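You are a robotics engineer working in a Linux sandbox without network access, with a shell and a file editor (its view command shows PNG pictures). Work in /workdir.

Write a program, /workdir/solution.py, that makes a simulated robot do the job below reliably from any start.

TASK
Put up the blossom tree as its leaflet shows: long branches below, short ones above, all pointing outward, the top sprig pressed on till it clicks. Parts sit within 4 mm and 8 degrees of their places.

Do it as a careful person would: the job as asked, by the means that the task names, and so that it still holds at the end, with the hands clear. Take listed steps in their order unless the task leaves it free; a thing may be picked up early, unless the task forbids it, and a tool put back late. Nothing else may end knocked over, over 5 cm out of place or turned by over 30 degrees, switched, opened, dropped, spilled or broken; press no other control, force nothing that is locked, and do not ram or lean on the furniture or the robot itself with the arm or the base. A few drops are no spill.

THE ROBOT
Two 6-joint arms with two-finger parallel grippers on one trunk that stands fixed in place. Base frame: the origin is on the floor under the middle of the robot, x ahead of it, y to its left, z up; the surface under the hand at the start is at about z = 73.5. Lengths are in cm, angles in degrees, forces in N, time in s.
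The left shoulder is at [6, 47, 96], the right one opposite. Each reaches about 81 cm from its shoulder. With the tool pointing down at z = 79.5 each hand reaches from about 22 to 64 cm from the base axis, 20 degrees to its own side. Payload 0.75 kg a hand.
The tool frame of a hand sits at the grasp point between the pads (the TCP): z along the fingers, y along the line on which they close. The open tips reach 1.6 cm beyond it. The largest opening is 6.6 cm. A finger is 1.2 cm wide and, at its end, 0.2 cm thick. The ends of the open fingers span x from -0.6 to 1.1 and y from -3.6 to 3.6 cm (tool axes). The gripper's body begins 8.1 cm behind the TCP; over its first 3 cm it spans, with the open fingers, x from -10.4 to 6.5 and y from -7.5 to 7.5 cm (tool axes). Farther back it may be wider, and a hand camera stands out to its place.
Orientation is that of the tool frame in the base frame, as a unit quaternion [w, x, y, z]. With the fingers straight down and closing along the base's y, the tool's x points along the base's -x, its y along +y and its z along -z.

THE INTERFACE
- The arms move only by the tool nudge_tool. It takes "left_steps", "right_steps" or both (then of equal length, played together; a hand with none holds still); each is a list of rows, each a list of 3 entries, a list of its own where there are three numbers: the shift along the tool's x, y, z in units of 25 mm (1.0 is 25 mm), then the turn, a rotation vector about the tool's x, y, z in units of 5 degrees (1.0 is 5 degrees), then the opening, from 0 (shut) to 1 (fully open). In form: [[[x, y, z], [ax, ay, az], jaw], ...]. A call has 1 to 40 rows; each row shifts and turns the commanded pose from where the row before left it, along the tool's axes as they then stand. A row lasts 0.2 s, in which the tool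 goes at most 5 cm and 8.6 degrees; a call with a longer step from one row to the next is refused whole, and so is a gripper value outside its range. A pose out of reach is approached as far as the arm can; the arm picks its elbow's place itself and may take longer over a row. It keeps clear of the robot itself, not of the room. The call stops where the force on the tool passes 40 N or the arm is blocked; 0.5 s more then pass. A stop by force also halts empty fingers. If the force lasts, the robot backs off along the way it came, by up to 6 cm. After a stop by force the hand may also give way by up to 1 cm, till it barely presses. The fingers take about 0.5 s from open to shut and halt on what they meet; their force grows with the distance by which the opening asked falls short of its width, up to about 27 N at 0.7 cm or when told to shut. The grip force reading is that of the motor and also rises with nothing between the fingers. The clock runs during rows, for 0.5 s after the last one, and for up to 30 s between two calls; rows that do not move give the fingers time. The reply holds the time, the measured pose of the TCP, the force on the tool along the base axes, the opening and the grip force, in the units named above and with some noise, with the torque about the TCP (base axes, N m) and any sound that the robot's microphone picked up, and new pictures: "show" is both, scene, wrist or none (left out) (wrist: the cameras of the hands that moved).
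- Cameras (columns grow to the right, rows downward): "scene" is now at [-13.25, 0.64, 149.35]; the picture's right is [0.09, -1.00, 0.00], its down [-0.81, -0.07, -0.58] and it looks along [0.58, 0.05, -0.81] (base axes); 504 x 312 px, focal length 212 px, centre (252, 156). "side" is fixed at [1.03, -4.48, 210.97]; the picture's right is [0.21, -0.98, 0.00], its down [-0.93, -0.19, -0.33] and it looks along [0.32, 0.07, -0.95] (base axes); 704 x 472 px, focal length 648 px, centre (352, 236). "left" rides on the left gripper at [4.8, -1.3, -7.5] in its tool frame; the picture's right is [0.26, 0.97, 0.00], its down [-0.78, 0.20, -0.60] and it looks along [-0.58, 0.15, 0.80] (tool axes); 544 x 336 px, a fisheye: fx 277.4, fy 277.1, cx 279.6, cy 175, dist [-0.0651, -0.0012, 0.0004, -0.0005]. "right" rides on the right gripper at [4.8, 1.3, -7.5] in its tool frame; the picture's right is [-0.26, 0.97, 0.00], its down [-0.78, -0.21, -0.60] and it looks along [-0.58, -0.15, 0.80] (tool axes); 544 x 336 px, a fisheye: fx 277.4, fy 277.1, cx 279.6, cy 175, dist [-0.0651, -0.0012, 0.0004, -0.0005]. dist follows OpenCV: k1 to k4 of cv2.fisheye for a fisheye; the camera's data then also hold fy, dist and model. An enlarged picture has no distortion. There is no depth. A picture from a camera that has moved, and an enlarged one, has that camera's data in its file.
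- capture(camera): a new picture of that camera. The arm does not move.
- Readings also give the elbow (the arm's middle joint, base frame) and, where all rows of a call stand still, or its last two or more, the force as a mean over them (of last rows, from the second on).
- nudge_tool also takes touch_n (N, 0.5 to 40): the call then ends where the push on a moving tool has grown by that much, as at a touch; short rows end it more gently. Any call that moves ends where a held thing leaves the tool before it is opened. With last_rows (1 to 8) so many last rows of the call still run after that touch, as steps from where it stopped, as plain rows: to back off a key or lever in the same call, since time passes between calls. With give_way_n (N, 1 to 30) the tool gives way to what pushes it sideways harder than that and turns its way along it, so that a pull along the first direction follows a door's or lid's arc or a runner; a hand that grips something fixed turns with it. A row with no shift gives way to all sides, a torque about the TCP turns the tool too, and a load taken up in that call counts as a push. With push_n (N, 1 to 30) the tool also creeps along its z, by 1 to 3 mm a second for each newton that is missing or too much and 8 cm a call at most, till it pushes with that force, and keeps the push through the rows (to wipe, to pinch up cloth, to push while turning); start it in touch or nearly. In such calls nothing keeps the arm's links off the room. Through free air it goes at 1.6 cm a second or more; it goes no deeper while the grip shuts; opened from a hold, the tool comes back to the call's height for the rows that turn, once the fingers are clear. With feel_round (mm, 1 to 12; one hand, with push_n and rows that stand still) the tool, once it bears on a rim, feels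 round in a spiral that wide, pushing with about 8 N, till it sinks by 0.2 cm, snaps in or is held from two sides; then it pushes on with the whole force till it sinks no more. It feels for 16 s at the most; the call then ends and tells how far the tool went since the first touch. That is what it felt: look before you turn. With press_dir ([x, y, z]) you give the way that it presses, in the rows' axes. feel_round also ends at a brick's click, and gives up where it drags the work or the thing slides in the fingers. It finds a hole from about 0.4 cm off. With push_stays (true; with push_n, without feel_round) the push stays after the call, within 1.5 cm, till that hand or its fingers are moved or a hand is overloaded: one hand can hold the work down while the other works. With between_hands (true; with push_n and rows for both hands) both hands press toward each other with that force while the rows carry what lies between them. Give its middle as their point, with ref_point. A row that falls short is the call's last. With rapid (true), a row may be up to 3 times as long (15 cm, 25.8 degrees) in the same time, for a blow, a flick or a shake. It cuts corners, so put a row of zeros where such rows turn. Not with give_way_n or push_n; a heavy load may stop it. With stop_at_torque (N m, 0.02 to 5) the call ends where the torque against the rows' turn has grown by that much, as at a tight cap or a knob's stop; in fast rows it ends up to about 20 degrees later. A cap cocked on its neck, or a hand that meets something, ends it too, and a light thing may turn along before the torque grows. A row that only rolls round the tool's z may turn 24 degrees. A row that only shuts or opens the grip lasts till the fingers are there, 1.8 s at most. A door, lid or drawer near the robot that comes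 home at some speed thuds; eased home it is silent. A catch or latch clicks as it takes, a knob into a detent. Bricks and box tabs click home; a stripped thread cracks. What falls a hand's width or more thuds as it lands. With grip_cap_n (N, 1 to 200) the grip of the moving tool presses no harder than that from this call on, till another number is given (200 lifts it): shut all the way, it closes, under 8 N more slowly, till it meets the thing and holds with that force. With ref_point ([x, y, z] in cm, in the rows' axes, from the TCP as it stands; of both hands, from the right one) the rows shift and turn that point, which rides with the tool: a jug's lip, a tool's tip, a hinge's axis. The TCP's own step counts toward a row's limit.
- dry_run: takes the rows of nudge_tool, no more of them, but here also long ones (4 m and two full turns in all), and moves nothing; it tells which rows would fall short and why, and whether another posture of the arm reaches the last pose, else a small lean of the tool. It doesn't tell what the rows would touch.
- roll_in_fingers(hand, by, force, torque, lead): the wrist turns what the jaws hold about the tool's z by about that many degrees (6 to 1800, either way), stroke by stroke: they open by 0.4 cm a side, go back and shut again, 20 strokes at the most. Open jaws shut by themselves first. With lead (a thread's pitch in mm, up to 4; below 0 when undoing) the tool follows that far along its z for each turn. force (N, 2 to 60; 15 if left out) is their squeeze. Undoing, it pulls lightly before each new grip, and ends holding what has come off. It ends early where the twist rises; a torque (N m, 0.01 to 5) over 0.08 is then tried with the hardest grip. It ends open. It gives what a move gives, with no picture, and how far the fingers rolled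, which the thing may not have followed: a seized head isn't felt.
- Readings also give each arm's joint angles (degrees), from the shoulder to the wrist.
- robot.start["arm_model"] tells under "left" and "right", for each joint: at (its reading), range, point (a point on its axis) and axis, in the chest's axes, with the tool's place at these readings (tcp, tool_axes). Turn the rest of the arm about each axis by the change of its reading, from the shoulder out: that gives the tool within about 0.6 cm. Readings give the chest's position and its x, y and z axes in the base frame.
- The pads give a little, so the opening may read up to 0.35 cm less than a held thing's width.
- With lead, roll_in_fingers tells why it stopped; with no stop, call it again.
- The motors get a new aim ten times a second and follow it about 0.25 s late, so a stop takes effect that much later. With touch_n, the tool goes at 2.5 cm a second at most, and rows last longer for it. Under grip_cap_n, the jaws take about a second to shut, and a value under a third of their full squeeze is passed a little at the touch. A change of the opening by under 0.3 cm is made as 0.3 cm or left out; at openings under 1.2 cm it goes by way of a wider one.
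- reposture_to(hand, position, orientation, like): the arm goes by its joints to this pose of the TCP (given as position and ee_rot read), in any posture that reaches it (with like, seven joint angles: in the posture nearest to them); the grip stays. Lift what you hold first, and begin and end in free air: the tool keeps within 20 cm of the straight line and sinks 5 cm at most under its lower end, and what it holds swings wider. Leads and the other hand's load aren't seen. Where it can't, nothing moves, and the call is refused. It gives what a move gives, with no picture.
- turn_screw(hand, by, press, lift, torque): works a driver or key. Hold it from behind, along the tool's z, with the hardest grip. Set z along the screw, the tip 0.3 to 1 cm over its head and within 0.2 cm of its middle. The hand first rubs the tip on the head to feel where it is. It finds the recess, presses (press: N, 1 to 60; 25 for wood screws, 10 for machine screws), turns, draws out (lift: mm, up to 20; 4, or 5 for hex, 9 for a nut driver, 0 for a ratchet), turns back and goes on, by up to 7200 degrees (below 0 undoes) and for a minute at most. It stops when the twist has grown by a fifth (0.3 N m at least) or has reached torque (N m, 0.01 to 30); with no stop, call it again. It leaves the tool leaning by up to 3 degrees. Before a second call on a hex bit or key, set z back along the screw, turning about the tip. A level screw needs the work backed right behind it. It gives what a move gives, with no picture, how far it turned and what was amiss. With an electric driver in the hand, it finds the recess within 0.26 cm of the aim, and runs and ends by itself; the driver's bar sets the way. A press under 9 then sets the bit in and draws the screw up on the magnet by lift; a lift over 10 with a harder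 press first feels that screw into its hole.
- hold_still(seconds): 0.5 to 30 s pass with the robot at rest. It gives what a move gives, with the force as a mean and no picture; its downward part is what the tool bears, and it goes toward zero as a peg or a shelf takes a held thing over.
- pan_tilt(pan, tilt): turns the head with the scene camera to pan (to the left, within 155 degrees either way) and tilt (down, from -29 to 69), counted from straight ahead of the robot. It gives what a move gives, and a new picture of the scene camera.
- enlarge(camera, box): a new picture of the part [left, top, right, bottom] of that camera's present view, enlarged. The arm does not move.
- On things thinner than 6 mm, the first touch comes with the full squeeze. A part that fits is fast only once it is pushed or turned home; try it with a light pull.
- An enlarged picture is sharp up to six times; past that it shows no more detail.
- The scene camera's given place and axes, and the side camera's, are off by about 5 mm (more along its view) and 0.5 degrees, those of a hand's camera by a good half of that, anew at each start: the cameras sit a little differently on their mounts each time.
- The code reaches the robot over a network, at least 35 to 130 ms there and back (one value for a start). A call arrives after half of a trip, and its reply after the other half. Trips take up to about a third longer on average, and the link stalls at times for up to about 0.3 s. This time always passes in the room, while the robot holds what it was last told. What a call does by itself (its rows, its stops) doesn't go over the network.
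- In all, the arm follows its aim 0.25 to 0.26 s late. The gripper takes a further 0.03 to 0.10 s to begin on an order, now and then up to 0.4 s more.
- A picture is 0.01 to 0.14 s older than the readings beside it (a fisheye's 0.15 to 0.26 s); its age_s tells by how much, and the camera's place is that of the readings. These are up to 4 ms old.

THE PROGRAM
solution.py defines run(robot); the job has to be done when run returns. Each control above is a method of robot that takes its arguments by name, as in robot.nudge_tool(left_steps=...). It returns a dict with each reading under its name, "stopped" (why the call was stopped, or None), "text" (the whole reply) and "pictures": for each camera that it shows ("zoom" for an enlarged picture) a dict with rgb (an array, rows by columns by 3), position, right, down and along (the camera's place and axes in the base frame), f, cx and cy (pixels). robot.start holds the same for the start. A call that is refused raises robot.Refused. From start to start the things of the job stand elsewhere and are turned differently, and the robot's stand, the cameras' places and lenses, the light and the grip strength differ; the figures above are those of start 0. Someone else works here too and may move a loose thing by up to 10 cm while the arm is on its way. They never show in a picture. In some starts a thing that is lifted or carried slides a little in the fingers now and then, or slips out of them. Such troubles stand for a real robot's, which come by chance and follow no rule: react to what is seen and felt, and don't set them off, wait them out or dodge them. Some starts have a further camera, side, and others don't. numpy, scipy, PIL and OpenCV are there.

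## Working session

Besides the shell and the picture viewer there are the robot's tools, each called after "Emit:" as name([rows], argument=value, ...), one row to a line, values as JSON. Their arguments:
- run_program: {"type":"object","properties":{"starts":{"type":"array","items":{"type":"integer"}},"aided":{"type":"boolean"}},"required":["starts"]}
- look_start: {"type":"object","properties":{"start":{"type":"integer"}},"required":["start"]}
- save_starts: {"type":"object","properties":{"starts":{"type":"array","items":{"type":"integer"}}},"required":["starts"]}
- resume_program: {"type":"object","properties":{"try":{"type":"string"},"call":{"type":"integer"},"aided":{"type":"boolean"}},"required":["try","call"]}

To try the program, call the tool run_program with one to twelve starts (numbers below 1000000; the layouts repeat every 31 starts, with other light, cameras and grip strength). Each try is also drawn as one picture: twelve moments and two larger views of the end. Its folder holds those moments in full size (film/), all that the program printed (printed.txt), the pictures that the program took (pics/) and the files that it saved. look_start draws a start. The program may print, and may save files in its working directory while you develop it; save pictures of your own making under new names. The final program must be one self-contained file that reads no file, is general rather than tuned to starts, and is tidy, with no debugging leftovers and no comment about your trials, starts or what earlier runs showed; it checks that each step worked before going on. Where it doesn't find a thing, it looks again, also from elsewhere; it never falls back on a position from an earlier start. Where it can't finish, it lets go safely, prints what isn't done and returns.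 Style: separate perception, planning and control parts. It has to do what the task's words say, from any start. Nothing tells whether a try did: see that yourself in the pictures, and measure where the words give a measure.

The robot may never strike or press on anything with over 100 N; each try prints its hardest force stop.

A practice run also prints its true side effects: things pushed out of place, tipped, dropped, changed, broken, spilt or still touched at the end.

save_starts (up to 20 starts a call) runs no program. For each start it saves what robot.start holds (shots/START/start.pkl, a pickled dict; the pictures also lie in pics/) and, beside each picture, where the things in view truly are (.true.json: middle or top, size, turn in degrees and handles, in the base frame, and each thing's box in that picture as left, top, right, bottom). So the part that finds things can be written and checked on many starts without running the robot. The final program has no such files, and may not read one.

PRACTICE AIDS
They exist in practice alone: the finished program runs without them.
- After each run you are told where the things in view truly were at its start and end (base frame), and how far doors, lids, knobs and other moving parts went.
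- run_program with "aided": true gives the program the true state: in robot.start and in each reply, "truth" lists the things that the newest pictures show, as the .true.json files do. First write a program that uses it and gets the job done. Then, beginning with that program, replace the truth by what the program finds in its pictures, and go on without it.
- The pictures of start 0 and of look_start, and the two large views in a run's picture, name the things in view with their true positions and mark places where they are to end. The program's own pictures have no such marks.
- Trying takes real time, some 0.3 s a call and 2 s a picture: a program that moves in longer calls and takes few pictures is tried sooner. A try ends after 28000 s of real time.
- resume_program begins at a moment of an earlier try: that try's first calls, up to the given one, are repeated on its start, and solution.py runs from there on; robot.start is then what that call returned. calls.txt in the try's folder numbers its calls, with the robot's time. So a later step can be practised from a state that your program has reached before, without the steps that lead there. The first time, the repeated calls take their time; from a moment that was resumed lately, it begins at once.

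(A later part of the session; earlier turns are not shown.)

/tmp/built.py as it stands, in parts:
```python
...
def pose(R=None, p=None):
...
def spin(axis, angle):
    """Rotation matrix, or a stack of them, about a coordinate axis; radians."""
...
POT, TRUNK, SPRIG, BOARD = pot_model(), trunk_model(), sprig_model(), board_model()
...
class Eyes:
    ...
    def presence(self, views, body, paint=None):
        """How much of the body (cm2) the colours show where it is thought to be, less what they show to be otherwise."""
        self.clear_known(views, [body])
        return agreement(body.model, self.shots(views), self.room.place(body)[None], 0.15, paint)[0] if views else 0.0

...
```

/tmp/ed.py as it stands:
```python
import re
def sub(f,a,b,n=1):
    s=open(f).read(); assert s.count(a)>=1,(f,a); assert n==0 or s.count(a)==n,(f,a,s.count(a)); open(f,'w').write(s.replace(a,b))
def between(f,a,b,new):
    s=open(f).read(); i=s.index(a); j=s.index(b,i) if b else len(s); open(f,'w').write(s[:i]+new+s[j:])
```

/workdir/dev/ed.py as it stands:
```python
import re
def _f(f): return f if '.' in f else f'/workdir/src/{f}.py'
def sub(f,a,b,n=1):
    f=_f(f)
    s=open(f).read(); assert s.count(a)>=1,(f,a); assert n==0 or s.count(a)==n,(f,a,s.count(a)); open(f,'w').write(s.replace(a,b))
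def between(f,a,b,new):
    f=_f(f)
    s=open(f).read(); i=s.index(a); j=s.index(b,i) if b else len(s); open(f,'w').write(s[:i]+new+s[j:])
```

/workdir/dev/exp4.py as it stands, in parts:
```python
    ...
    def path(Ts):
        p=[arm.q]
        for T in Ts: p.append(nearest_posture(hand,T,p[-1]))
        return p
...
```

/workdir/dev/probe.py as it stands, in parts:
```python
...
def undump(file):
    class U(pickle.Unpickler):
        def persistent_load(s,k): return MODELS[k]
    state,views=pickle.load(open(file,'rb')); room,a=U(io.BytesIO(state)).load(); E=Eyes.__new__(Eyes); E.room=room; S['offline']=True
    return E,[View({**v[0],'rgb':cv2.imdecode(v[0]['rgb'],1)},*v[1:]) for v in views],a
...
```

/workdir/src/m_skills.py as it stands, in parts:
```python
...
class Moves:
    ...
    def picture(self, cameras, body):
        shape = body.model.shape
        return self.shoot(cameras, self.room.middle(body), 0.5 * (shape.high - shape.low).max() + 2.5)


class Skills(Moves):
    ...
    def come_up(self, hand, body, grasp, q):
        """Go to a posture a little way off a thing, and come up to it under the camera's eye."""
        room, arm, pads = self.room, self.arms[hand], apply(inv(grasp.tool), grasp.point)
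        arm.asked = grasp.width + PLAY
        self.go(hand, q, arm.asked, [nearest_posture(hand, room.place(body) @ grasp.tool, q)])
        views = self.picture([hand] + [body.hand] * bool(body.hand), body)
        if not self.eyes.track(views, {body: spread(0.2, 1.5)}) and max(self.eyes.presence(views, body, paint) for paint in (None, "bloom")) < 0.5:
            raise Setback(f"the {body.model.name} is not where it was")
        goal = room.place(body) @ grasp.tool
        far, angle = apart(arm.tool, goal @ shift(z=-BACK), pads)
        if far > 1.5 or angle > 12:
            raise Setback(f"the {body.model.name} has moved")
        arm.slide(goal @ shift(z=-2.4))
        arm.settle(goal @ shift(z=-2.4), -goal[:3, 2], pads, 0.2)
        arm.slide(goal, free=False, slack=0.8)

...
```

View /tmp/a.png

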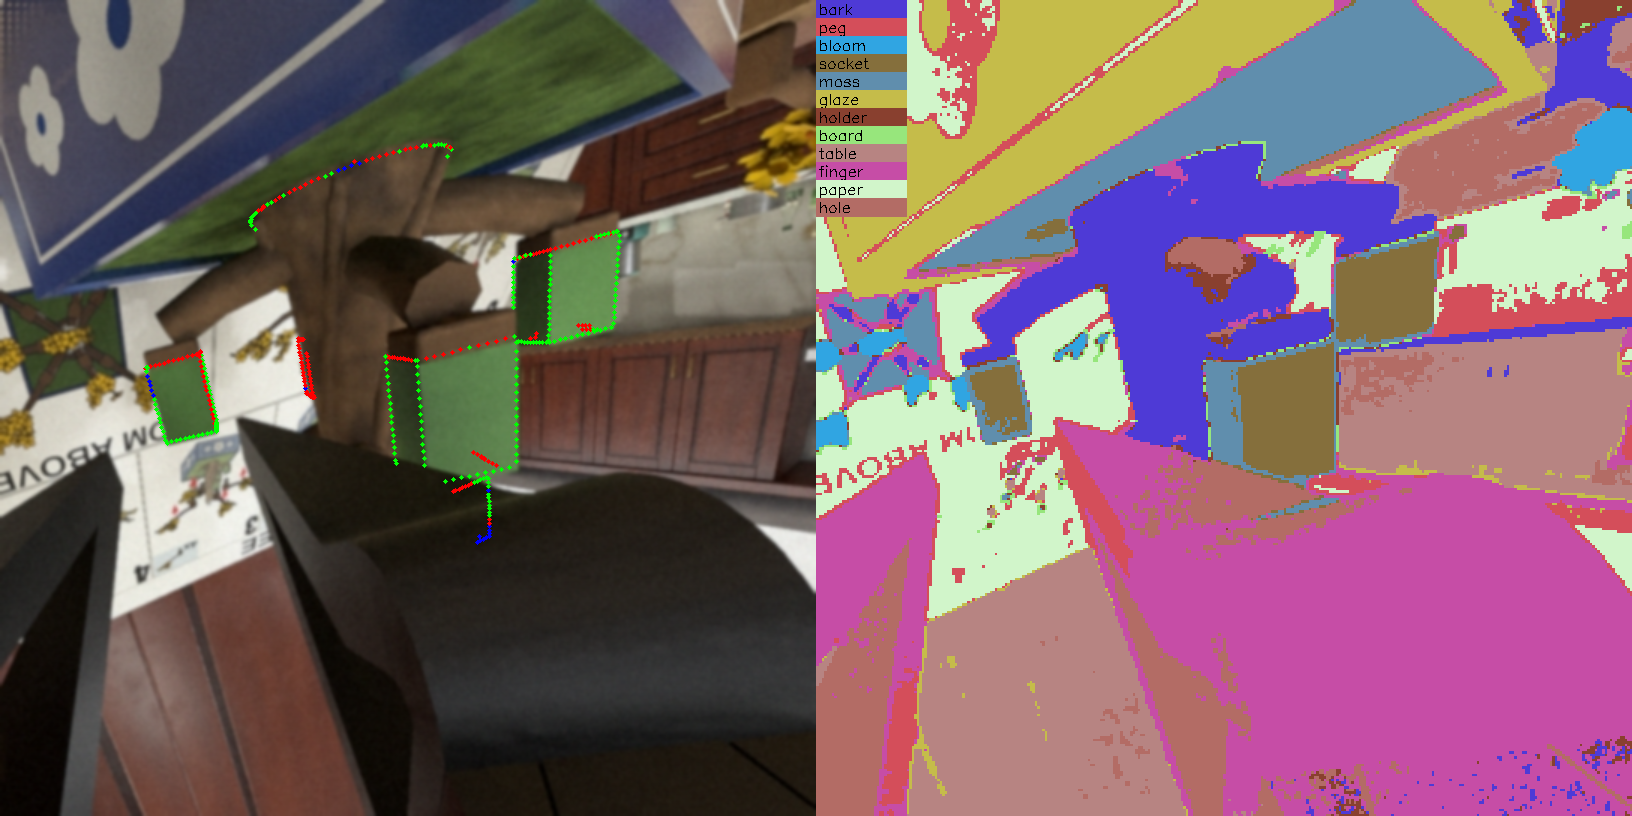

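```bash
cd /workdir && sed -n 196,206p src/f_vision.py; cat > dev/q.py <<'EOF'
import sys,glob; sys.path[:0]=['/workdir/dev','/workdir/src']
import probe
from probe import *
probe.log=lambda *a:None
for f in sorted(glob.glob('runs/0[56]*/dump/*_lost.pkl')):
    try: E,views,bodies=undump(f)
    except Exception as e: continue
    R=E.room
    if len(bodies)!=1 or bodies[0].model is not TRUNK or len(views)!=1 or views[0].camera=='scene' or bodies[0].hand: continue
    b=bodies[0]; T=R.belief.value[b]
    row=[round(float(E.presence(views,b,p)),1) for p in (None,'socket')]
    moved_=[]
    for far in (1.5,3,6):
        m=[]
        for a in range(0,360,45):
            R.belief.value[b]=pose(p=far*spin(2,np.radians(a))[:,0])@T; m.append(float(E.presence(views,b,'socket')))
        moved_.append(round(max(m),1))
    print(f[5:],row,'socket, best if displaced 1.5/3/6:',moved_)
EOF
dev/py dev/q.py
```

```text
            counted = True if paint is None else layers[side] == PAINTS.index(paint)
            total[first:first + 2000] += (view.read(view.evidence(blur), layers[side], uv) * counted).sum(1) * weights[side]
    return total / len(shots)


def jiggle(T, about, steps):
    """Each pose shifted and turned, about a point of the thing, by its row of steps."""
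    out, pivot = T.copy(), apply(T, [about])[:, 0]
    out[:, :3, :3] = rot(steps[:, 3:]) @ T[:, :3, :3]
    out[:, :3, 3] = pivot + steps[:, :3] - out[:, :3, :3] @ about
    return out
050_start202/dump/0111_lost.pkl [0.3, 0.4] socket, best if displaced 1.5/3/6: [1.1, 0.4, 0.0]
050_start50/dump/0145_lost.pkl [-0.2, -0.3] socket, best if displaced 1.5/3/6: [3.3, 2.7, 0.7]
050_start50/dump/0189_lost.pkl [0.9, -0.1] socket, best if displaced 1.5/3/6: [2.6, 2.5, 0.4]
050_start92/dump/0103_lost.pkl [3.1, 2.3] socket, best if displaced 1.5/3/6: [1.7, 2.9, 0.8]
052_start340/dump/0107_lost.pkl [1.0, 0.6] socket, best if displaced 1.5/3/6: [2.4, 3.0, 1.2]
056_start340/dump/0224_lost.pkl [1.6, 1.3] socket, best if displaced 1.5/3/6: [0.8, 3.0, 0.6]
056_start92/dump/0202_lost.pkl [2.6, 2.6] socket, best if displaced 1.5/3/6: [4.4, 2.4, 0.0]
057_start402/dump/0108_lost.pkl [3.5, 3.0] socket, best if displaced 1.5/3/6: [3.9, 3.5, 0.4]
057_start405/dump/0027_lost.pkl [-20.9, -12.2] socket, best if displaced 1.5/3/6: [-2.5, -10.5, -6.8]
058_start418/dump/0109_lost.pkl [2.5, -2.0] socket, best if displaced 1.5/3/6: [-0.3, -0.8, -3.0]
058_start418/dump/0123_lost.pkl [4.4, 0.4] socket, best if displaced 1.5/3/6: [1.9, -1.6, 0.1]
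058_start422/dump/0146_lost.pkl [-0.9, -0.4] socket, best if displaced 1.5/3/6: [3.2, 3.1, 1.0]
058_start422/dump/0160_lost.pkl [1.6, 1.6] socket, best if displaced 1.5/3/6: [3.2, 2.8, 0.6]
061_start433/dump/0108_lost.pkl [1.2, 2.2] socket, best if displaced 1.5/3/6: [4.5, 3.0, 0.0]
066_start484/dump/0170_lost.pkl [0.4, 0.9] socket, best if displaced 1.5/3/6: [3.1, 2.4, 0.8]
066_start484/dump/0182_lost.pkl [0.4, 0.8] socket, best if displaced 1.5/3/6: [2.9, 2.0, 0.6]
066_start484/dump/0193_lost.pkl [0.5, 0.8] socket, best if displaced 1.5/3/6: [3.1, 2.3, 0.8]
066_start484/dump/0207_lost.pkl [6.4, 2.2] socket, best if displaced 1.5/3/6: [2.5, -0.3, -2.3]
```

```bash
cd /workdir && cat > dev/q.py <<'EOF'
from ed import *
sub('src/m_skills.py','views = self.picture([hand] + [body.hand] * bool(body.hand), body)','views = self.picture([hand] + ([body.hand] if body.hand else ["scene"] * (body is room.trunk)), body)')
EOF
dev/py dev/q.py && sed -n 30,58p src/j_eyes.py && dev/use.sh && python3 -c "print([(s,s%31) for s in (484,433,418,422,402,340,450,466,462,464,463)])"
```

```text
        return [lens["cx"], lens["cy"]] + X[:, :2] * (lens["f"] * bent / radius)[:, None]

    def enlarge(self, camera, box):
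        return self.robot.enlarge(camera=camera, box=[int(edge) for edge in box])["pictures"]["zoom"]

    def view(self, camera, picture, distance):
        tint = board_tint(picture["rgb"])
        self.tints[camera] += [] if tint is None else [tint]
        tint = np.median(self.tints[camera] or self.tints["scene"] or [BOARD_TINT], 0)
        return View(picture, camera, tint, distance, dict(self.room.joints), dict(self.room.openings))

    def shoot(self, camera, centre, radius):
        """An enlarged view of a ball of the room, in a list; empty if the camera does not face it."""
        eye, size = self.eye(camera), np.array(self.lenses[camera]["rgb"].shape[1::-1])
        distance = apply(inv(eye), centre)[2]
        if distance < 3:
            return []
        spots = self.spots(camera, apply(frame(centre, centre - eye[:3, 3], eye[:3, 0]), circle(radius, 0)))
        rim = [60, 0] if camera in HANDS else [0, 0]
        low, high = np.maximum(spots.min(0), rim), np.minimum(spots.max(0), size - rim)
        if (high - low).min() < 20:
            return []
        return [self.view(camera, self.enlarge(camera, np.r_[low, high]), distance)]

    def panorama(self):
        """The whole table in one sharp view, joined from enlarged tiles of the scene camera."""
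        spots = self.spots("scene", grid([22, 82], [-48, 40], [74, 84]))
        low, high = np.maximum(spots.min(0), 0), np.minimum(spots.max(0), self.lenses["scene"]["rgb"].shape[1::-1])
        corners = grid(*[np.linspace(a, b - size, int(np.ceil((b - a) / (size - 1)))).astype(int) for a, b, size in zip(low, high, TILE)])
[(484, 19), (433, 30), (418, 15), (422, 19), (402, 30), (340, 30), (450, 16), (466, 1), (462, 28), (464, 30), (463, 29)]
```

Emit:
run_program(starts=[515,495,511,512,497,493,494,498,500,505,507,514])

```text
start 515: the program ran to its end; ended at 1482 s after 831 calls; force stops 0; side effects: none; picture: runs/067_start515/film.png
truly, at the start (base frame, cm): blue glazed pot middle [63.9, -15.2, 77.1], turned 75.0 degrees; tree trunk middle [53.0, 1.5, 78.8], turned -65.0 degrees; long branch middle [35.5, 18.1, 75.4], turned 116.0 degrees; long branch middle [43.3, 19.0, 75.4], turned 44.0 degrees; long branch middle [54.8, 12.0, 78.8], turned 92.0 degrees; long branch middle [64.0, 12.3, 78.8], turned 92.0 degrees; short branch middle [36.2, -29.0, 76.0], turned 128.0 degrees; short branch middle [50.0, -29.5, 76.4], turned 108.0 degrees; short branch middle [58.0, -33.7, 76.3], turned -100.0 degrees; top sprig middle [47.8, -18.7, 75.5], turned -148.0 degrees; blossom tree work board middle [62.4, -7.7, 75.4], turned -88.0 degrees
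truly, at the end (base frame, cm): blue glazed pot middle [54.5, -12.9, 77.1], turned 109.0 degrees; tree trunk middle [54.5, -12.9, 85.0], turned 19.0 degrees; long branch middle [59.0, -3.5, 87.2], turned 64.0 degrees; long branch middle [45.1, -8.4, 86.4], turned 154.0 degrees; long branch middle [63.9, -17.4, 86.6], turned -26.0 degrees; long branch middle [50.0, -22.3, 87.4], turned -116.0 degrees; short branch middle [54.2, -18.9, 91.9], turned -91.0 degrees; short branch middle [60.2, -11.1, 91.5], turned 19.0 degrees; short branch middle [50.8, -8.2, 92.3], turned 129.0 degrees; top sprig middle [54.4, -12.6, 95.8], turned 98.0 degrees
truly, parts that move: red gift box left front ear turns from 90 (shut) to 0 (open) degrees: -0 at the start, -0 to -0 on the way, -0 at the end; red gift box front wall turns from 90 (shut) to 0 (open) degrees: 0 at the start, 0 to 0 on the way, 0 at the end; red gift box right front ear turns from 90 (shut) to 0 (open) degrees: -0 at the start, -0 to -0 on the way, -0 at the end
Setback: the trunk or its seat has moved.
Setback: the long is not home yet.
Setback: the left hand was held up on its way.
Setback: the left hand was held up on its way.
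Setback: the long is not home yet.
DONE
off 0.00/0.0 0.00/0.0 0.00/0.0 0.00/0.0 0.00/0.0 0.00/0.0 0.00/0.0 0.00/0.0 cpu 209 wall 1864

start 495: the program ran to its end; ended at 989 s after 573 calls; force stops 0; side effects: none; picture: runs/067_start495/film.png
truly, at the start (base frame, cm): blue glazed pot middle [59.7, -11.5, 77.1], turned 164.0 degrees; tree trunk middle [43.6, -1.3, 82.7], turned -30.0 degrees; long branch middle [34.0, 13.9, 78.8], turned 90.0 degrees; long branch middle [43.2, 13.9, 78.8], turned 90.0 degrees; long branch middle [57.1, 6.5, 77.1], turned -71.0 degrees; long branch middle [58.3, 27.1, 75.1], turned 147.0 degrees; short branch middle [30.4, -6.7, 75.9], turned 129.0 degrees; short branch middle [34.0, -34.6, 75.8], turned -158.0 degrees; short branch middle [56.2, -38.5, 75.5], turned -27.0 degrees; top sprig middle [38.4, -15.8, 75.5], turned -141.0 degrees; blossom tree work board middle [59.5, -6.0, 75.4], turned -90.0 degrees
truly, at the end (base frame, cm): blue glazed pot middle [56.1, -12.0, 77.1], turned -180.0 degrees; tree trunk middle [56.1, -12.0, 85.0], turned 0.0 degrees; long branch middle [48.7, -4.6, 86.4], turned 135.0 degrees; long branch middle [63.4, -4.6, 87.2], turned 45.0 degrees; long branch middle [63.5, -19.3, 86.6], turned -45.0 degrees; long branch middle [48.8, -19.4, 87.4], turned -135.0 degrees; short branch middle [53.9, -17.5, 91.9], turned -110.0 degrees; short branch middle [62.1, -12.2, 91.5], turned 0.0 degrees; short branch middle [54.2, -6.3, 92.3], turned 110.0 degrees; top sprig middle [56.0, -11.7, 95.8], turned 97.0 degrees
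truly, parts that move: red gift box left front ear turns from 90 (shut) to 0 (open) degrees: -0 at the start, -0 to -0 on the way, -0 at the end; red gift box right front ear turns from 90 (shut) to 0 (open) degrees: -0 at the start, -0 to -0 on the way, -0 at the end; red gift box front wall turns from 90 (shut) to 0 (open) degrees: 0 at the start, 0 to 0 on the way, 0 at the end
Setback: the left arm stopped: stopped in row 5 (left hand): the held thing left the tool; the commanded pose is now the measured one.
Setback: the short has moved.
DONE
off 0.00/0.0 0.00/0.0 0.00/0.0 0.00/0.0 0.00/0.0 0.00/0.0 0.00/0.0 0.00/0.0 cpu 128 wall 1375

start 511: the program ran to its end; ended at 1052 s after 575 calls; force stops 0; side effects: none; picture: runs/067_start511/film.png
truly, at the start (base frame, cm): blue glazed pot middle [53.8, -0.9, 77.1], turned -90.0 degrees; tree trunk middle [40.6, -6.4, 82.7], turned -4.0 degrees; long branch middle [34.4, 19.0, 78.8], turned 90.0 degrees; long branch middle [43.6, 19.0, 78.8], turned 90.0 degrees; long branch middle [52.8, 19.0, 78.8], turned 90.0 degrees; long branch middle [67.1, 32.6, 75.1], turned -56.0 degrees; short branch middle [50.0, -33.4, 74.9], turned 168.0 degrees; short branch middle [41.4, -34.3, 75.5], turned 100.0 degrees; short branch middle [31.4, -0.3, 75.9], turned 131.0 degrees; top sprig middle [60.3, -12.9, 75.5], turned 79.0 degrees; blossom tree work board middle [59.8, -1.0, 75.4], turned -90.0 degrees
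truly, at the end (base frame, cm): blue glazed pot middle [50.5, 1.6, 77.1], turned -71.0 degrees; tree trunk middle [50.5, 1.6, 85.0], turned 17.0 degrees; long branch middle [55.3, 10.8, 87.2], turned 62.0 degrees; long branch middle [59.7, -3.2, 86.6], turned -28.0 degrees; long branch middle [41.3, 6.4, 86.4], turned 152.0 degrees; long branch middle [45.7, -7.7, 87.4], turned -118.0 degrees; short branch middle [47.1, 6.5, 92.3], turned 127.0 degrees; short branch middle [50.0, -4.4, 91.9], turned -93.0 degrees; short branch middle [56.3, 3.2, 91.5], turned 17.0 degrees; top sprig middle [50.4, 1.8, 95.8], turned 109.0 degrees
truly, parts that move: red gift box front wall turns from 90 (shut) to 0 (open) degrees: 0 at the start, 0 to 0 on the way, 0 at the end; red gift box left front ear turns from 90 (shut) to 0 (open) degrees: -0 at the start, -0 to -0 on the way, -0 at the end; red gift box right front ear turns from 90 (shut) to 0 (open) degrees: -0 at the start, -0 to -0 on the way, -0 at the end
DONE
off 0.00/0.0 0.00/0.0 0.00/0.0 0.00/0.0 0.00/0.0 0.00/0.0 0.00/0.0 0.00/0.0 cpu 153 wall 1379

start 512: the program ran to its end; ended at 925 s after 547 calls; force stops 0; side effects: none; picture: runs/067_start512/film.png
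truly, at the start (base frame, cm): blue glazed pot middle [61.3, -14.6, 77.1], turned -23.0 degrees; tree trunk middle [40.4, -10.2, 82.7], turned 11.0 degrees; long branch middle [36.0, 16.6, 78.8], turned 88.0 degrees; long branch middle [46.0, 20.8, 75.6], turned 103.0 degrees; long branch middle [54.4, 16.0, 78.8], turned 88.0 degrees; long branch middle [54.8, 27.9, 75.1], turned -36.0 degrees; short branch middle [32.6, -30.0, 76.3], turned -29.0 degrees; short branch middle [52.8, 1.7, 76.4], turned 86.0 degrees; short branch middle [36.7, 1.3, 76.4], turned 38.0 degrees; top sprig middle [50.9, -32.1, 75.2], turned -26.0 degrees; blossom tree work board middle [60.9, -4.1, 75.4], turned -92.0 degrees
truly, at the end (base frame, cm): blue glazed pot middle [51.7, -9.2, 77.1], turned -23.0 degrees; tree trunk middle [51.7, -9.2, 85.0], turned -24.0 degrees; long branch middle [47.9, 0.5, 86.4], turned 111.0 degrees; long branch middle [61.4, -5.3, 87.2], turned 21.0 degrees; long branch middle [55.5, -18.8, 86.6], turned -69.0 degrees; long branch middle [42.0, -13.0, 87.4], turned -159.0 degrees; short branch middle [52.3, -3.2, 92.3], turned 86.0 degrees; short branch middle [47.4, -13.3, 91.9], turned -134.0 degrees; short branch middle [57.1, -11.7, 91.5], turned -24.0 degrees; top sprig middle [51.8, -8.9, 95.8], turned 60.0 degrees
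truly, parts that move: red gift box right front ear turns from 90 (shut) to 0 (open) degrees: -0 at the start, -0 to -0 on the way, -0 at the end; red gift box front wall turns from 90 (shut) to 0 (open) degrees: 0 at the start, 0 to 0 on the way, 0 at the end; red gift box left front ear turns from 90 (shut) to 0 (open) degrees: -0 at the start, -0 to -0 on the way, -0 at the end
Setback: the right arm stopped: stopped in row 10 (right hand): the held thing left the tool; the commanded pose is now the measured one.
DONE
off 0.00/0.0 0.00/0.0 0.00/0.0 0.00/0.0 0.00/0.0 0.00/0.0 0.00/0.0 0.00/0.0 cpu 145 wall 1245

start 497: the program ran to its end; ended at 1096 s after 637 calls; force stops 0; side effects: none; picture: runs/067_start497/film.png
truly, at the start (base frame, cm): blue glazed pot middle [54.0, -4.1, 77.1], turned -107.0 degrees; tree trunk middle [34.8, -12.1, 79.8], turned -85.0 degrees; long branch middle [36.2, 18.9, 78.8], turned 88.0 degrees; long branch middle [45.4, 18.6, 78.8], turned 88.0 degrees; long branch middle [54.6, 18.4, 78.8], turned 88.0 degrees; long branch middle [63.8, 18.1, 78.8], turned 88.0 degrees; short branch middle [63.9, -21.6, 76.4], turned 143.0 degrees; short branch middle [38.0, -26.0, 75.5], turned 97.0 degrees; short branch middle [53.6, -19.2, 76.3], turned -93.0 degrees; top sprig middle [43.2, -11.5, 75.5], turned -108.0 degrees; blossom tree work board middle [61.1, -1.7, 75.4], turned -92.0 degrees
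truly, at the end (base frame, cm): blue glazed pot middle [54.0, -4.1, 77.1], turned -107.0 degrees; tree trunk middle [54.0, -4.1, 85.0], turned -17.0 degrees; long branch middle [49.1, 5.1, 86.4], turned 118.0 degrees; long branch middle [63.2, 0.8, 87.2], turned 28.0 degrees; long branch middle [44.8, -9.0, 87.4], turned -152.0 degrees; long branch middle [58.9, -13.3, 86.6], turned -62.0 degrees; short branch middle [50.2, -8.8, 91.9], turned -127.0 degrees; short branch middle [53.9, 1.9, 92.3], turned 93.0 degrees; short branch middle [59.6, -6.1, 91.5], turned -17.0 degrees; top sprig middle [54.0, -3.9, 95.8], turned 78.0 degrees
truly, parts that move: red gift box front wall turns from 90 (shut) to 0 (open) degrees: 0 at the start, 0 to 0 on the way, 0 at the end; red gift box right front ear turns from 90 (shut) to 0 (open) degrees: -0 at the start, -0 to -0 on the way, -0 at the end; red gift box left front ear turns from 90 (shut) to 0 (open) degrees: -0 at the start, -0 to -0 on the way, -0 at the end
Setback: the sprig is not where it was.
DONE
off 0.00/0.0 0.00/0.0 0.00/0.0 0.00/0.0 0.00/0.0 0.00/0.0 0.00/0.0 0.00/0.0 cpu 122 wall 1470

start 493: the program ran to its end; ended at 946 s after 584 calls; force stops 0; side effects: none; picture: runs/067_start493/film.png
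truly, at the start (base frame, cm): blue glazed pot middle [46.6, -6.5, 77.1], turned -124.0 degrees; tree trunk middle [36.3, -35.6, 81.8], turned -85.0 degrees; long branch middle [26.0, 10.4, 76.5], turned -112.0 degrees; long branch middle [24.3, -6.2, 76.6], turned -132.0 degrees; long branch middle [50.7, 12.6, 78.8], turned 90.0 degrees; long branch middle [59.9, 12.6, 78.8], turned 90.0 degrees; short branch middle [55.6, -21.4, 76.4], turned -72.0 degrees; short branch middle [40.7, -27.9, 76.0], turned 144.0 degrees; short branch middle [49.4, -25.8, 78.7], turned -90.0 degrees; top sprig middle [58.1, -31.3, 75.5], turned 178.0 degrees; blossom tree work board middle [57.7, -7.3, 75.4], turned -90.0 degrees
truly, at the end (base frame, cm): blue glazed pot middle [46.6, -6.4, 77.1], turned -124.0 degrees; tree trunk middle [46.6, -6.4, 85.0], turned -36.0 degrees; long branch middle [36.3, -8.1, 87.4], turned -171.0 degrees; long branch middle [48.3, -16.7, 86.6], turned -81.0 degrees; long branch middle [44.9, 3.8, 86.4], turned 99.0 degrees; long branch middle [56.9, -4.8, 87.2], turned 9.0 degrees; short branch middle [41.5, -9.6, 91.9], turned -146.0 degrees; short branch middle [51.3, -10.1, 91.5], turned -36.0 degrees; short branch middle [48.5, -0.8, 92.3], turned 74.0 degrees; top sprig middle [46.6, -6.2, 95.8], turned 77.0 degrees
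Setback: the right arm stopped: stopped in row 2 (right hand): the held thing left the tool; the commanded pose is now the measured one.
DONE
off 0.00/0.0 0.00/0.0 0.00/0.0 0.00/0.0 0.00/0.0 0.00/0.0 0.00/0.0 0.00/0.0 cpu 132 wall 1268

start 494: the program ran to its end; ended at 977 s after 579 calls; force stops 0; side effects: none; picture: runs/067_start494/film.png
truly, at the start (base frame, cm): blue glazed pot middle [53.5, -3.1, 77.1], turned -124.0 degrees; tree trunk middle [36.6, -5.5, 82.9], turned -89.0 degrees; long branch middle [35.5, 19.2, 75.5], turned 111.0 degrees; long branch middle [43.6, 14.5, 78.8], turned 91.0 degrees; long branch middle [52.8, 14.6, 78.8], turned 91.0 degrees; long branch middle [62.0, 14.7, 78.8], turned 91.0 degrees; short branch middle [31.5, -25.8, 76.3], turned -154.0 degrees; short branch middle [39.2, -16.3, 75.8], turned -173.0 degrees; short branch middle [54.9, -17.5, 76.4], turned 146.0 degrees; top sprig middle [64.8, -18.4, 75.5], turned -106.0 degrees; blossom tree work board middle [60.1, -5.2, 75.4], turned -89.0 degrees
truly, at the end (base frame, cm): blue glazed pot middle [53.5, -3.1, 77.1], turned -124.0 degrees; tree trunk middle [53.5, -3.1, 85.0], turned 145.0 degrees; long branch middle [43.3, -4.9, 87.2], turned -170.0 degrees; long branch middle [63.8, -1.2, 87.4], turned 10.0 degrees; long branch middle [51.7, 7.2, 86.6], turned 100.0 degrees; long branch middle [55.4, -13.3, 86.4], turned -80.0 degrees; short branch middle [51.8, -8.8, 92.3], turned -105.0 degrees; short branch middle [48.8, 0.5, 91.5], turned 145.0 degrees; short branch middle [58.5, 0.2, 91.9], turned 35.0 degrees; top sprig middle [53.5, -2.8, 95.8], turned 89.0 degrees
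truly, parts that move: red gift box right front ear turns from 90 (shut) to 0 (open) degrees: -0 at the start, -0 to -0 on the way, -0 at the end; red gift box front wall turns from 90 (shut) to 0 (open) degrees: 0 at the start, 0 to 0 on the way, 0 at the end; red gift box left front ear turns from 90 (shut) to 0 (open) degrees: -0 at the start, -0 to -0 on the way, -0 at the end
DONE
off 0.00/0.0 0.00/0.0 0.00/0.0 0.00/0.0 0.00/0.0 0.00/0.0 0.00/0.0 0.00/0.0 cpu 113 wall 1276

start 498: the program ran to its end; ended at 862 s after 541 calls; force stops 0; side effects: none; picture: runs/067_start498/film.png
truly, at the start (base frame, cm): blue glazed pot middle [53.9, 2.0, 77.1], turned -90.0 degrees; tree trunk middle [40.3, -4.2, 82.7], turned -148.0 degrees; long branch middle [32.3, 27.3, 75.5], turned 105.0 degrees; long branch middle [42.2, 25.7, 75.4], turned -69.0 degrees; long branch middle [52.9, 21.9, 78.8], turned 90.0 degrees; long branch middle [63.6, 26.9, 75.5], turned 89.0 degrees; short branch middle [38.2, -17.9, 76.4], turned 77.0 degrees; short branch middle [60.5, -26.2, 75.9], turned -84.0 degrees; short branch middle [48.6, -10.3, 76.4], turned -118.0 degrees; top sprig middle [43.7, -20.7, 75.5], turned -12.0 degrees; blossom tree work board middle [59.9, 2.0, 75.4], turned -90.0 degrees
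truly, at the end (base frame, cm): blue glazed pot middle [50.9, 4.2, 77.1], turned -91.0 degrees; tree trunk middle [50.9, 4.2, 85.0], turned -90.0 degrees; long branch middle [58.2, 11.7, 86.4], turned 45.0 degrees; long branch middle [43.5, -3.2, 86.6], turned -135.0 degrees; long branch middle [43.4, 11.5, 87.4], turned 135.0 degrees; long branch middle [58.3, -3.1, 87.2], turned -45.0 degrees; short branch middle [56.5, 6.1, 92.3], turned 20.0 degrees; short branch middle [50.6, -1.7, 91.5], turned -90.0 degrees; short branch middle [45.3, 6.4, 91.9], turned 160.0 degrees; top sprig middle [50.7, 4.4, 95.8], turned 131.0 degrees
truly, parts that move: red gift box left front ear turns from 90 (shut) to 0 (open) degrees: -0 at the start, -0 to -0 on the way, -0 at the end; red gift box front wall turns from 90 (shut) to 0 (open) degrees: 0 at the start, 0 to 0 on the way, 0 at the end; red gift box right front ear turns from 90 (shut) to 0 (open) degrees: -0 at the start, -0 to -0 on the way, -0 at the end
Setback: the left arm stopped: stopped in row 7 (left hand): the held thing left the tool; the commanded pose is now the measured one.
DONE
off 0.00/0.0 0.00/0.0 0.00/0.0 0.00/0.0 0.00/0.0 0.00/0.0 0.00/0.0 0.00/0.0 cpu 145 wall 1167

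start 500: the program ran to its end; ended at 1077 s after 619 calls; force stops 0; side effects: none; picture: runs/067_start500/film.png
truly, at the start (base frame, cm): blue glazed pot middle [56.6, -32.9, 77.1], turned -120.0 degrees; tree trunk middle [43.1, -8.2, 82.9], turned -89.0 degrees; long branch middle [37.1, 8.0, 75.4], turned -99.0 degrees; long branch middle [50.0, 11.8, 78.8], turned 91.0 degrees; long branch middle [59.2, 12.0, 78.8], turned 91.0 degrees; long branch middle [68.4, 12.1, 78.8], turned 91.0 degrees; short branch middle [41.3, -20.3, 75.8], turned 41.0 degrees; short branch middle [42.0, -39.6, 75.5], turned -114.0 degrees; short branch middle [76.1, -33.9, 76.0], turned 105.0 degrees; top sprig middle [51.2, -16.2, 75.5], turned 180.0 degrees; blossom tree work board middle [66.6, -7.9, 75.4], turned -89.0 degrees
truly, at the end (base frame, cm): blue glazed pot middle [56.6, -32.9, 77.1], turned -120.0 degrees; tree trunk middle [56.6, -32.9, 85.0], turned -30.0 degrees; long branch middle [53.9, -22.8, 86.4], turned 105.0 degrees; long branch middle [46.6, -35.6, 87.4], turned -165.0 degrees; long branch middle [59.4, -42.9, 86.6], turned -75.0 degrees; long branch middle [66.7, -30.1, 87.2], turned 15.0 degrees; short branch middle [57.9, -27.0, 92.3], turned 80.0 degrees; short branch middle [61.7, -36.0, 91.5], turned -30.0 degrees; short branch middle [52.0, -36.6, 91.9], turned -140.0 degrees; top sprig middle [56.8, -32.7, 95.8], turned 37.0 degrees
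truly, parts that move: red gift box right front ear turns from 90 (shut) to 0 (open) degrees: -0 at the start, -0 to -0 on the way, -0 at the end; red gift box front wall turns from 90 (shut) to 0 (open) degrees: 0 at the start, 0 to 0 on the way, 0 at the end; red gift box left front ear turns from 90 (shut) to 0 (open) degrees: -0 at the start, -0 to -0 on the way, -0 at the end
Setback: the left arm stopped: stopped in row 7 (left hand): the held thing left the tool; the commanded pose is now the measured one.
DONE
off 0.00/0.0 0.00/0.0 0.00/0.0 0.00/0.0 0.00/0.0 0.00/0.0 0.00/0.0 0.00/0.0 cpu 118 wall 1407

start 505: the program ran to its end; ended at 851 s after 518 calls; force stops 0; side effects: none; picture: runs/067_start505/film.png
truly, at the start (base frame, cm): blue glazed pot middle [51.6, 4.8, 77.1], turned 95.0 degrees; tree trunk middle [31.8, -1.6, 82.9], turned -87.0 degrees; long branch middle [28.8, 18.2, 78.8], turned 93.0 degrees; long branch middle [38.0, 18.7, 78.8], turned 93.0 degrees; long branch middle [47.2, 19.1, 78.8], turned 93.0 degrees; long branch middle [58.0, 24.4, 75.6], turned 98.0 degrees; short branch middle [60.4, -24.5, 76.4], turned 59.0 degrees; short branch middle [36.9, -33.2, 75.5], turned -39.0 degrees; short branch middle [56.6, -12.3, 76.4], turned 44.0 degrees; top sprig middle [39.5, -10.8, 75.5], turned -9.0 degrees; blossom tree work board middle [55.3, -0.4, 75.4], turned -87.0 degrees; blossom tree leaflet middle [75.2, 0.6, 87.7], turned -87.0 degrees
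truly, at the end (base frame, cm): blue glazed pot middle [51.7, 4.8, 77.1], turned 95.0 degrees; tree trunk middle [51.6, 4.8, 85.0], turned 6.0 degrees; long branch middle [59.8, -1.7, 86.6], turned -39.0 degrees; long branch middle [43.5, 11.3, 86.4], turned 141.0 degrees; long branch middle [58.2, 12.9, 87.2], turned 51.0 degrees; long branch middle [45.1, -3.3, 87.4], turned -129.0 degrees; short branch middle [49.2, 10.3, 92.3], turned 116.0 degrees; short branch middle [57.6, 5.2, 91.5], turned 6.0 degrees; short branch middle [50.0, -0.9, 91.9], turned -104.0 degrees; top sprig middle [51.5, 5.0, 95.8], turned 115.0 degrees
DONE
off 0.00/0.0 0.00/0.0 0.00/0.0 0.00/0.0 0.00/0.0 0.00/0.0 0.00/0.0 0.00/0.0 cpu 101 wall 1153

start 507: the program ran to its end; ended at 930 s after 540 calls; force stops 0; side effects: none; picture: runs/067_start507/film.png
truly, at the start (base frame, cm): blue glazed pot middle [54.2, -10.0, 77.1], turned -90.0 degrees; tree trunk middle [36.6, -4.0, 82.7], turned -67.0 degrees; long branch middle [34.7, 10.0, 78.8], turned 90.0 degrees; long branch middle [43.9, 10.0, 78.8], turned 90.0 degrees; long branch middle [53.1, 10.0, 78.8], turned 90.0 degrees; long branch middle [61.5, 10.4, 77.0], turned -96.0 degrees; short branch middle [32.6, -28.7, 76.4], turned -161.0 degrees; short branch middle [38.2, -23.9, 76.4], turned -16.0 degrees; short branch middle [56.7, -31.1, 76.4], turned 49.0 degrees; top sprig middle [63.9, -27.4, 75.5], turned 3.0 degrees; blossom tree work board middle [60.2, -10.0, 75.4], turned -90.0 degrees
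truly, at the end (base frame, cm): blue glazed pot middle [54.2, -10.0, 77.1], turned -90.0 degrees; tree trunk middle [54.2, -10.0, 85.0], turned -2.0 degrees; long branch middle [47.0, -2.4, 86.4], turned 133.0 degrees; long branch middle [61.8, -2.8, 87.2], turned 43.0 degrees; long branch middle [61.4, -17.5, 86.6], turned -47.0 degrees; long branch middle [46.6, -17.1, 87.4], turned -137.0 degrees; short branch middle [51.8, -15.4, 91.9], turned -112.0 degrees; short branch middle [60.2, -10.3, 91.5], turned -2.0 degrees; short branch middle [52.6, -4.2, 92.3], turned 108.0 degrees; top sprig middle [54.2, -9.7, 95.8], turned 83.0 degrees
truly, parts that move: red gift box left front ear turns from 90 (shut) to 0 (open) degrees: -0 at the start, -0 to -0 on the way, -0 at the end; red gift box front wall turns from 90 (shut) to 0 (open) degrees: 0 at the start, 0 to 0 on the way, 0 at the end; red gift box right front ear turns from 90 (shut) to 0 (open) degrees: -0 at the start, -0 to -0 on the way, -0 at the end
DONE
off 0.00/0.0 0.00/0.0 0.00/0.0 0.00/0.0 0.00/0.0 0.00/0.0 0.00/0.0 0.00/0.0 cpu 105 wall 1242

start 514: the program ran to its end; ended at 914 s after 565 calls; force stops 0; side effects: none; picture: runs/067_start514/film.png
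truly, at the start (base frame, cm): blue glazed pot middle [49.7, -7.2, 77.1], turned 30.0 degrees; tree trunk middle [31.5, -5.1, 82.9], turned -89.0 degrees; long branch middle [28.9, 6.9, 76.6], turned -88.0 degrees; long branch middle [38.4, 14.9, 78.8], turned 91.0 degrees; long branch middle [47.6, 15.0, 78.8], turned 91.0 degrees; long branch middle [59.5, 22.7, 75.4], turned 180.0 degrees; short branch middle [28.3, -12.5, 76.4], turned -158.0 degrees; short branch middle [30.1, -33.6, 75.5], turned 59.0 degrees; short branch middle [49.3, -29.6, 76.4], turned -127.0 degrees; top sprig middle [42.0, -27.8, 75.5], turned -23.0 degrees; blossom tree work board middle [55.0, -4.8, 75.4], turned -89.0 degrees; blossom tree leaflet middle [74.9, -4.6, 87.7], turned -89.0 degrees
truly, at the end (base frame, cm): blue glazed pot middle [49.7, -7.2, 77.1], turned 30.0 degrees; tree trunk middle [49.7, -7.2, 85.0], turned -62.0 degrees; long branch middle [59.7, -10.2, 87.2], turned -17.0 degrees; long branch middle [46.8, -17.2, 86.6], turned -107.0 degrees; long branch middle [39.7, -4.3, 87.4], turned 163.0 degrees; long branch middle [52.7, 2.8, 86.4], turned 73.0 degrees; short branch middle [43.8, -7.8, 91.9], turned -172.0 degrees; short branch middle [52.4, -12.6, 91.5], turned -62.0 degrees; short branch middle [53.9, -2.9, 92.3], turned 48.0 degrees; top sprig middle [49.5, -7.2, 95.8], turned 169.0 degrees
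Setback: the left arm can't reach that far.
Setback: the right arm can't reach that far.
DONE
off 0.00/0.0 0.00/0.0 0.00/0.0 0.00/0.0 0.00/0.0 0.00/0.0 0.00/0.0 0.00/0.0 cpu 115 wall 1204
```

```bash
cd /workdir && cp backup/solution_v14.py solution.py && grep -H "SETBACK\|!!" runs/067_*/log.txt | grep -v "heard: click\|heard: snap" | cut -c6-170; grep -h -A5 "slide_tree trunk\|pick_up trunk" runs/067_*/log.txt | grep " obs " | cut -c1-110
```

```text
067_start493/log.txt:[400 655s]  !! nudge_tool stopped in row 2 (right hand): the held thing left the tool; the commanded pose is now the measured one 
067_start493/log.txt:[400 655s]  SETBACK the right arm stopped: stopped in row 2 (right hand): the held thing left the tool; the commanded pose is now the measured o
067_start495/log.txt:[136 280s]  !! nudge_tool stopped in row 5 (left hand): the held thing left the tool; the commanded pose is now the measured one 
067_start495/log.txt:[136 280s]  SETBACK the left arm stopped: stopped in row 5 (left hand): the held thing left the tool; the commanded pose is now the measured one
067_start495/log.txt:[384 704s]  SETBACK the short has moved
067_start497/log.txt:[571 985s]  SETBACK the sprig is not where it was
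067_start498/log.txt:[95 193s]  !! nudge_tool stopped in row 7 (left hand): the held thing left the tool; the commanded pose is now the measured one 
067_start498/log.txt:[95 193s]  SETBACK the left arm stopped: stopped in row 7 (left hand): the held thing left the tool; the commanded pose is now the measured one
067_start500/log.txt:[254 482s]  !! nudge_tool stopped in row 7 (left hand): the held thing left the tool; the commanded pose is now the measured one heard: thud
067_start500/log.txt:[254 482s]  SETBACK the left arm stopped: stopped in row 7 (left hand): the held thing left the tool; the commanded pose is now the measured one
067_start512/log.txt:[392 672s]  !! nudge_tool stopped in row 10 (right hand): the held thing left the tool; the commanded pose is now the measured one 
067_start512/log.txt:[392 672s]  SETBACK the right arm stopped: stopped in row 10 (right hand): the held thing left the tool; the commanded pose is now the measured 
067_start514/log.txt:[181 316s]    SETBACK the left arm can't reach that far
067_start514/log.txt:[375 628s]    SETBACK the right arm can't reach that far
067_start515/log.txt:[127 263s]    SETBACK the trunk or its seat has moved
067_start515/log.txt:[337 647s]   SETBACK the long is not home yet
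067_start515/log.txt:[369 704s]   SETBACK the left hand was held up on its way
067_start515/log.txt:[396 756s]   SETBACK the left hand was held up on its way
067_start515/log.txt:[594 1103s]   SETBACK the long is not home yet
[72 155s]  obs r:tr 98/108 s:tr 84/99 -> trunk 0.13cm 0.1d 
[73 162s]  obs r:tr 97/117 s:tr 113/136 -> trunk 0.05cm 0.3d 
[78 183s]  obs r:tr 116/127 s:tr 52/68 -> trunk 0.05cm 0.4d 
[112 235s]  obs r:tr 31/53 s:tr 94/116 -> trunk 0.04cm 0.1d 
[97 203s]  obs r:tr 119/126 s:tr 103/140 -> trunk 0.05cm 0.2d 
[86 179s]  obs l:tr 113/123 s:tr 110/129 -> trunk 0.15cm 0.2d 
[117 223s]  obs r:tr 83/99 s:tr 45/54 -> trunk 0.08cm 0.2d 
[151 299s]  obs l:tr 38/64 s:tr 90/107 -> trunk 0.07cm 0.1d 
[73 167s]  obs r:tr 95/111 s:tr 74/95 -> trunk 0.02cm 0.2d 
[74 166s]  obs l:tr 121/131 s:tr 105/137 -> trunk 0.14cm 0.4d 
[74 177s]  obs r:tr 117/126 s:tr 57/74 -> trunk 0.08cm 0.1d 
[79 195s]  obs l:tr 87/103 s:tr 35/48 -> trunk 0.08cm 0.1d 
[120 281s]  obs l:tr 50/61 s:tr 82/104 -> trunk 0.03cm 0.2d 
[96 215s]  obs r:tr 97/107 s:tr 115/133 -> trunk 0.08cm 0.2d 
[151 308s]  obs r:tr 55/68 s:tr 17/24 -> trunk 0.12cm 0.2d 
[76 151s]  obs r:tr 98/114 s:tr 1/2 -> trunk 0.07cm 0.1d 
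[97 210s]  obs l:tr 65/85 s:tr 43/59 -> trunk 0.12cm 0.3d 
[230 470s]  obs r:tr 19/51 s:tr 89/113 -> trunk 0.10cm 0.1d 
[246 519s]  obs r:tr 8/46 s:tr 90/121 -> trunk 0.04cm 0.1d 
```

```bash
cd /workdir && show(){ awk -v a=$2 -v b=$3 '{n=substr($1,2)+0} n>=a && n<=b' runs/067_start$1/log.txt | grep -v "anchor\|seats\|best_put\|takes\|park\|retreat\|stand_clear\| obs " | cut -c1-130; }; echo 514; show 514 165 205; echo ...; show 514 355 392; echo 515; show 515 118 128; echo ...;  show 515 316 358; echo ...; show 515 575 612
```

```text
514
[170 307s]  offset [ 0.1  -0.01  3.17] [ 0.5 -0.1  0.1] F [-5.2, 10.3, -0.6]
[170 307s]  fix long 
[170 307s]   enter long 
[174 309s]    offset [-0.05 -0.06  2.69] [0.  0.2 0.1] F [-7.3, 12.9, -0.8]
[177 314s]    settle 0.31 0.4d -> 0.16 0.5d in 2
[178 316s]    slide enter [ 0.42  0.05 -0.49] 0.6d F [6.1, -12.2, 4.0]
[181 316s]    offset [-0.42  0.05  1.98] [ 0.3  4.4 -0.3] F [6.1, -12.2, 4.0]
[181 316s]   enter long 
[181 316s]    SETBACK the left arm can't reach that far
[181 316s]    slide enter [-0.29  0.03  0.72] 4.4d F [6.1, -12.2, 4.0]
[181 316s]   part_from long 
[182 319s]    slide part_from [-0.55 -0.1   0.69] 0.7d F [-1.4, 2.5, -2.6]
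[185 319s]    offset [-0.25 -0.09  2.69] [ 0.1  4.1 -0. ] F [-1.4, 2.5, -2.6]
[186 321s]  shut left 1.29 33.0
[187 323s]   force left [8.2, -14.5, 0.4] follow
[190 336s] survey
[197 337s]  parts lo[59 18]/31? sure 6 of 7
[197 337s] ---- step long cpu 63
[197 337s] measure long
[199 337s] hand_over long site1 [  48   49   79  -61  -51 -101] [ 13  31 115  88  80  70]
...
[355 600s] ---- step long cpu 79
[355 600s] insert long  [ 29  46  51  24  91 -41]
[361 613s]  offset [-0.23  0.26  3.23] [ 5.4  3.1 -1.7] F [-0.4, 0.8, 1.3]
[361 613s]  fix long 
[361 613s]   enter long 
[365 615s]    offset [-0.25 -0.12  2.86] [-0.7  3.6 -1.4] F [-12.2, -6.1, -2.0]
[367 618s]    force right [14.8, 9.6, -0.7] settle
[368 620s]    force right [13.8, 9.4, -1.2] settle
[369 622s]    force right [14.1, 8.7, -0.2] settle
[369 622s]    settle 0.25 0.1d -> 0.11 0.2d in 3
[373 624s]    offset [-0.03  0.01  1.54] [-0.3  0.2 -0.3] F [13.0, 6.9, -0.9]
[374 626s]   part_from long 
[375 628s]    SETBACK the right arm can't reach that far
[375 628s]    slide let_go [0.  0.  4.5] 0.0d F [1.5, 0.2, 2.5]
[378 640s] survey
[385 641s]  parts lo[ 47 -17]/0? sure 4 of 5
[385 641s] ---- step long cpu 83
[385 641s] revisit long right
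[388 646s]  offset [-0.04 -0.01  0.04] [-0.1  1.5 -0.6] F None
[388 646s] ---- step short cpu 84
[388 646s] pick_up short right site2 cost 2.1
[392 655s]  settle 0.14 0.5d -> 0.14 0.5d in 0
515
[120 246s] ---- step trunk cpu 55
[120 246s] insert trunk  [15 47 55 62 58 94]
[127 263s]  offset [0.16 7.21 5.65] [31.7 -0.8 -1.3] F [-5.5, -1.2, -0.8]
[127 263s]  fix trunk 
[127 263s]   enter trunk 
[127 263s]    SETBACK the trunk or its seat has moved
[127 263s]   part_from trunk 
[128 267s]  shut right 2.15 32.0
...
[316 630s]    settle 0.25 0.2d -> 0.07 0.1d in 2
[320 632s]    offset [-0.03  0.05  1.69] [ 0.  -0.  -0.2] F [0.2, 1.1, 6.4]
[321 635s]   slide push_home [-0.   -1.33 -0.4 ] 1.3d F [-1.7, 0.5, 8.5]
[324 635s]   offset [-0.05  0.33  1.28] [-1.6  1.5  1.5] F [-1.7, 0.5, 8.5]
[325 638s]   force left [-10.8, 10.4, 7.8] follow
[325 638s]   slide push_home [-0.25 -1.51 -0.58] 1.3d F [-10.8, 10.4, 7.8]
[328 638s]   offset [-0.04  0.13  1.25] [-4.2  0.6  0.7] F [-10.8, 10.4, 7.8]
[329 642s]   slide push_home [-0.18 -1.78 -0.42] 1.6d F [-4.8, 4.7, 11.2]
[332 642s]   offset [-0.06  0.05  1.12] [-4.1  0.8  0.2] F [-4.8, 4.7, 11.2]
[332 642s]   part_from long 
[337 647s]   offset [-0.07 -0.03  0.73] [-1.7  2.9 -0.2] F None
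[337 647s]   SETBACK the long is not home yet
[339 660s] survey
[346 661s]  parts  sure 7 of 7
[346 661s] ---- step long cpu 139
[346 661s] push_in long right site0 cost 0.4
[351 672s]  settle 0.24 0.4d -> 0.18 0.4d in 1
[352 674s]  slide come_up [-0.1  -0.08 -0.19] 0.2d F [-4.3, -4.7, 1.3]
[353 677s]  shut right 1.35 9.3
[354 678s]  shut right 1.29 32.7
[354 678s]  fix long 
[355 680s]   slide push_home [-0.07 -0.25 -0.42] 0.8d F [-6.3, -7.0, 1.8]
[355 680s]   part_from long 
...
[577 1089s]    offset [0.13 0.09 1.34] [-1.4  1.6  0.7] F [-6.5, -6.1, 4.3]
[578 1092s]   force right [-12.0, -10.1, 10.8] follow
[578 1092s]   slide push_home [ 0.44 -0.71 -0.88] 0.8d F [-12.0, -10.1, 10.8]
[581 1092s]   offset [0.18 0.15 1.15] [-2.7  2.4 -1.6] F [-12.0, -10.1, 10.8]
[582 1095s]   force right [-7.4, -5.0, 15.8] follow
[582 1095s]   slide push_home [ 0.58 -0.72 -1.13] 0.9d F [-7.4, -5.0, 15.8]
[585 1095s]   offset [0.2  0.15 1.13] [-2.4  1.9 -1.8] F [-7.4, -5.0, 15.8]
[586 1099s]   force right [-7.4, -3.4, 17.0] follow
[586 1099s]   slide push_home [ 0.63 -0.87 -1.33] 1.2d F [-7.4, -3.4, 17.0]
[589 1099s]   offset [0.22 0.18 1.13] [-1.6  1.7 -2. ] F [-7.4, -3.4, 17.0]
[589 1099s]   part_from long 
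[594 1103s]   offset [-0.07 -0.07  1.16] [-3.9  4.1 -0.6] F None
[594 1103s]   SETBACK the long is not home yet
[596 1112s] survey
[603 1114s]  parts  sure 5 of 5
[603 1114s] ---- step long cpu 176
[603 1114s] push_in long right site0 cost 0.3
[607 1122s]  settle 0.11 0.3d -> 0.11 0.3d in 0
[608 1124s]  slide come_up [0.05 0.04 0.02] 0.2d F [-7.1, -4.0, 0.6]
[609 1127s]  shut right 1.35 9.6
[610 1129s]  shut right 1.29 33.3
[610 1129s]  fix long 
[611 1131s]   part_from long 
```

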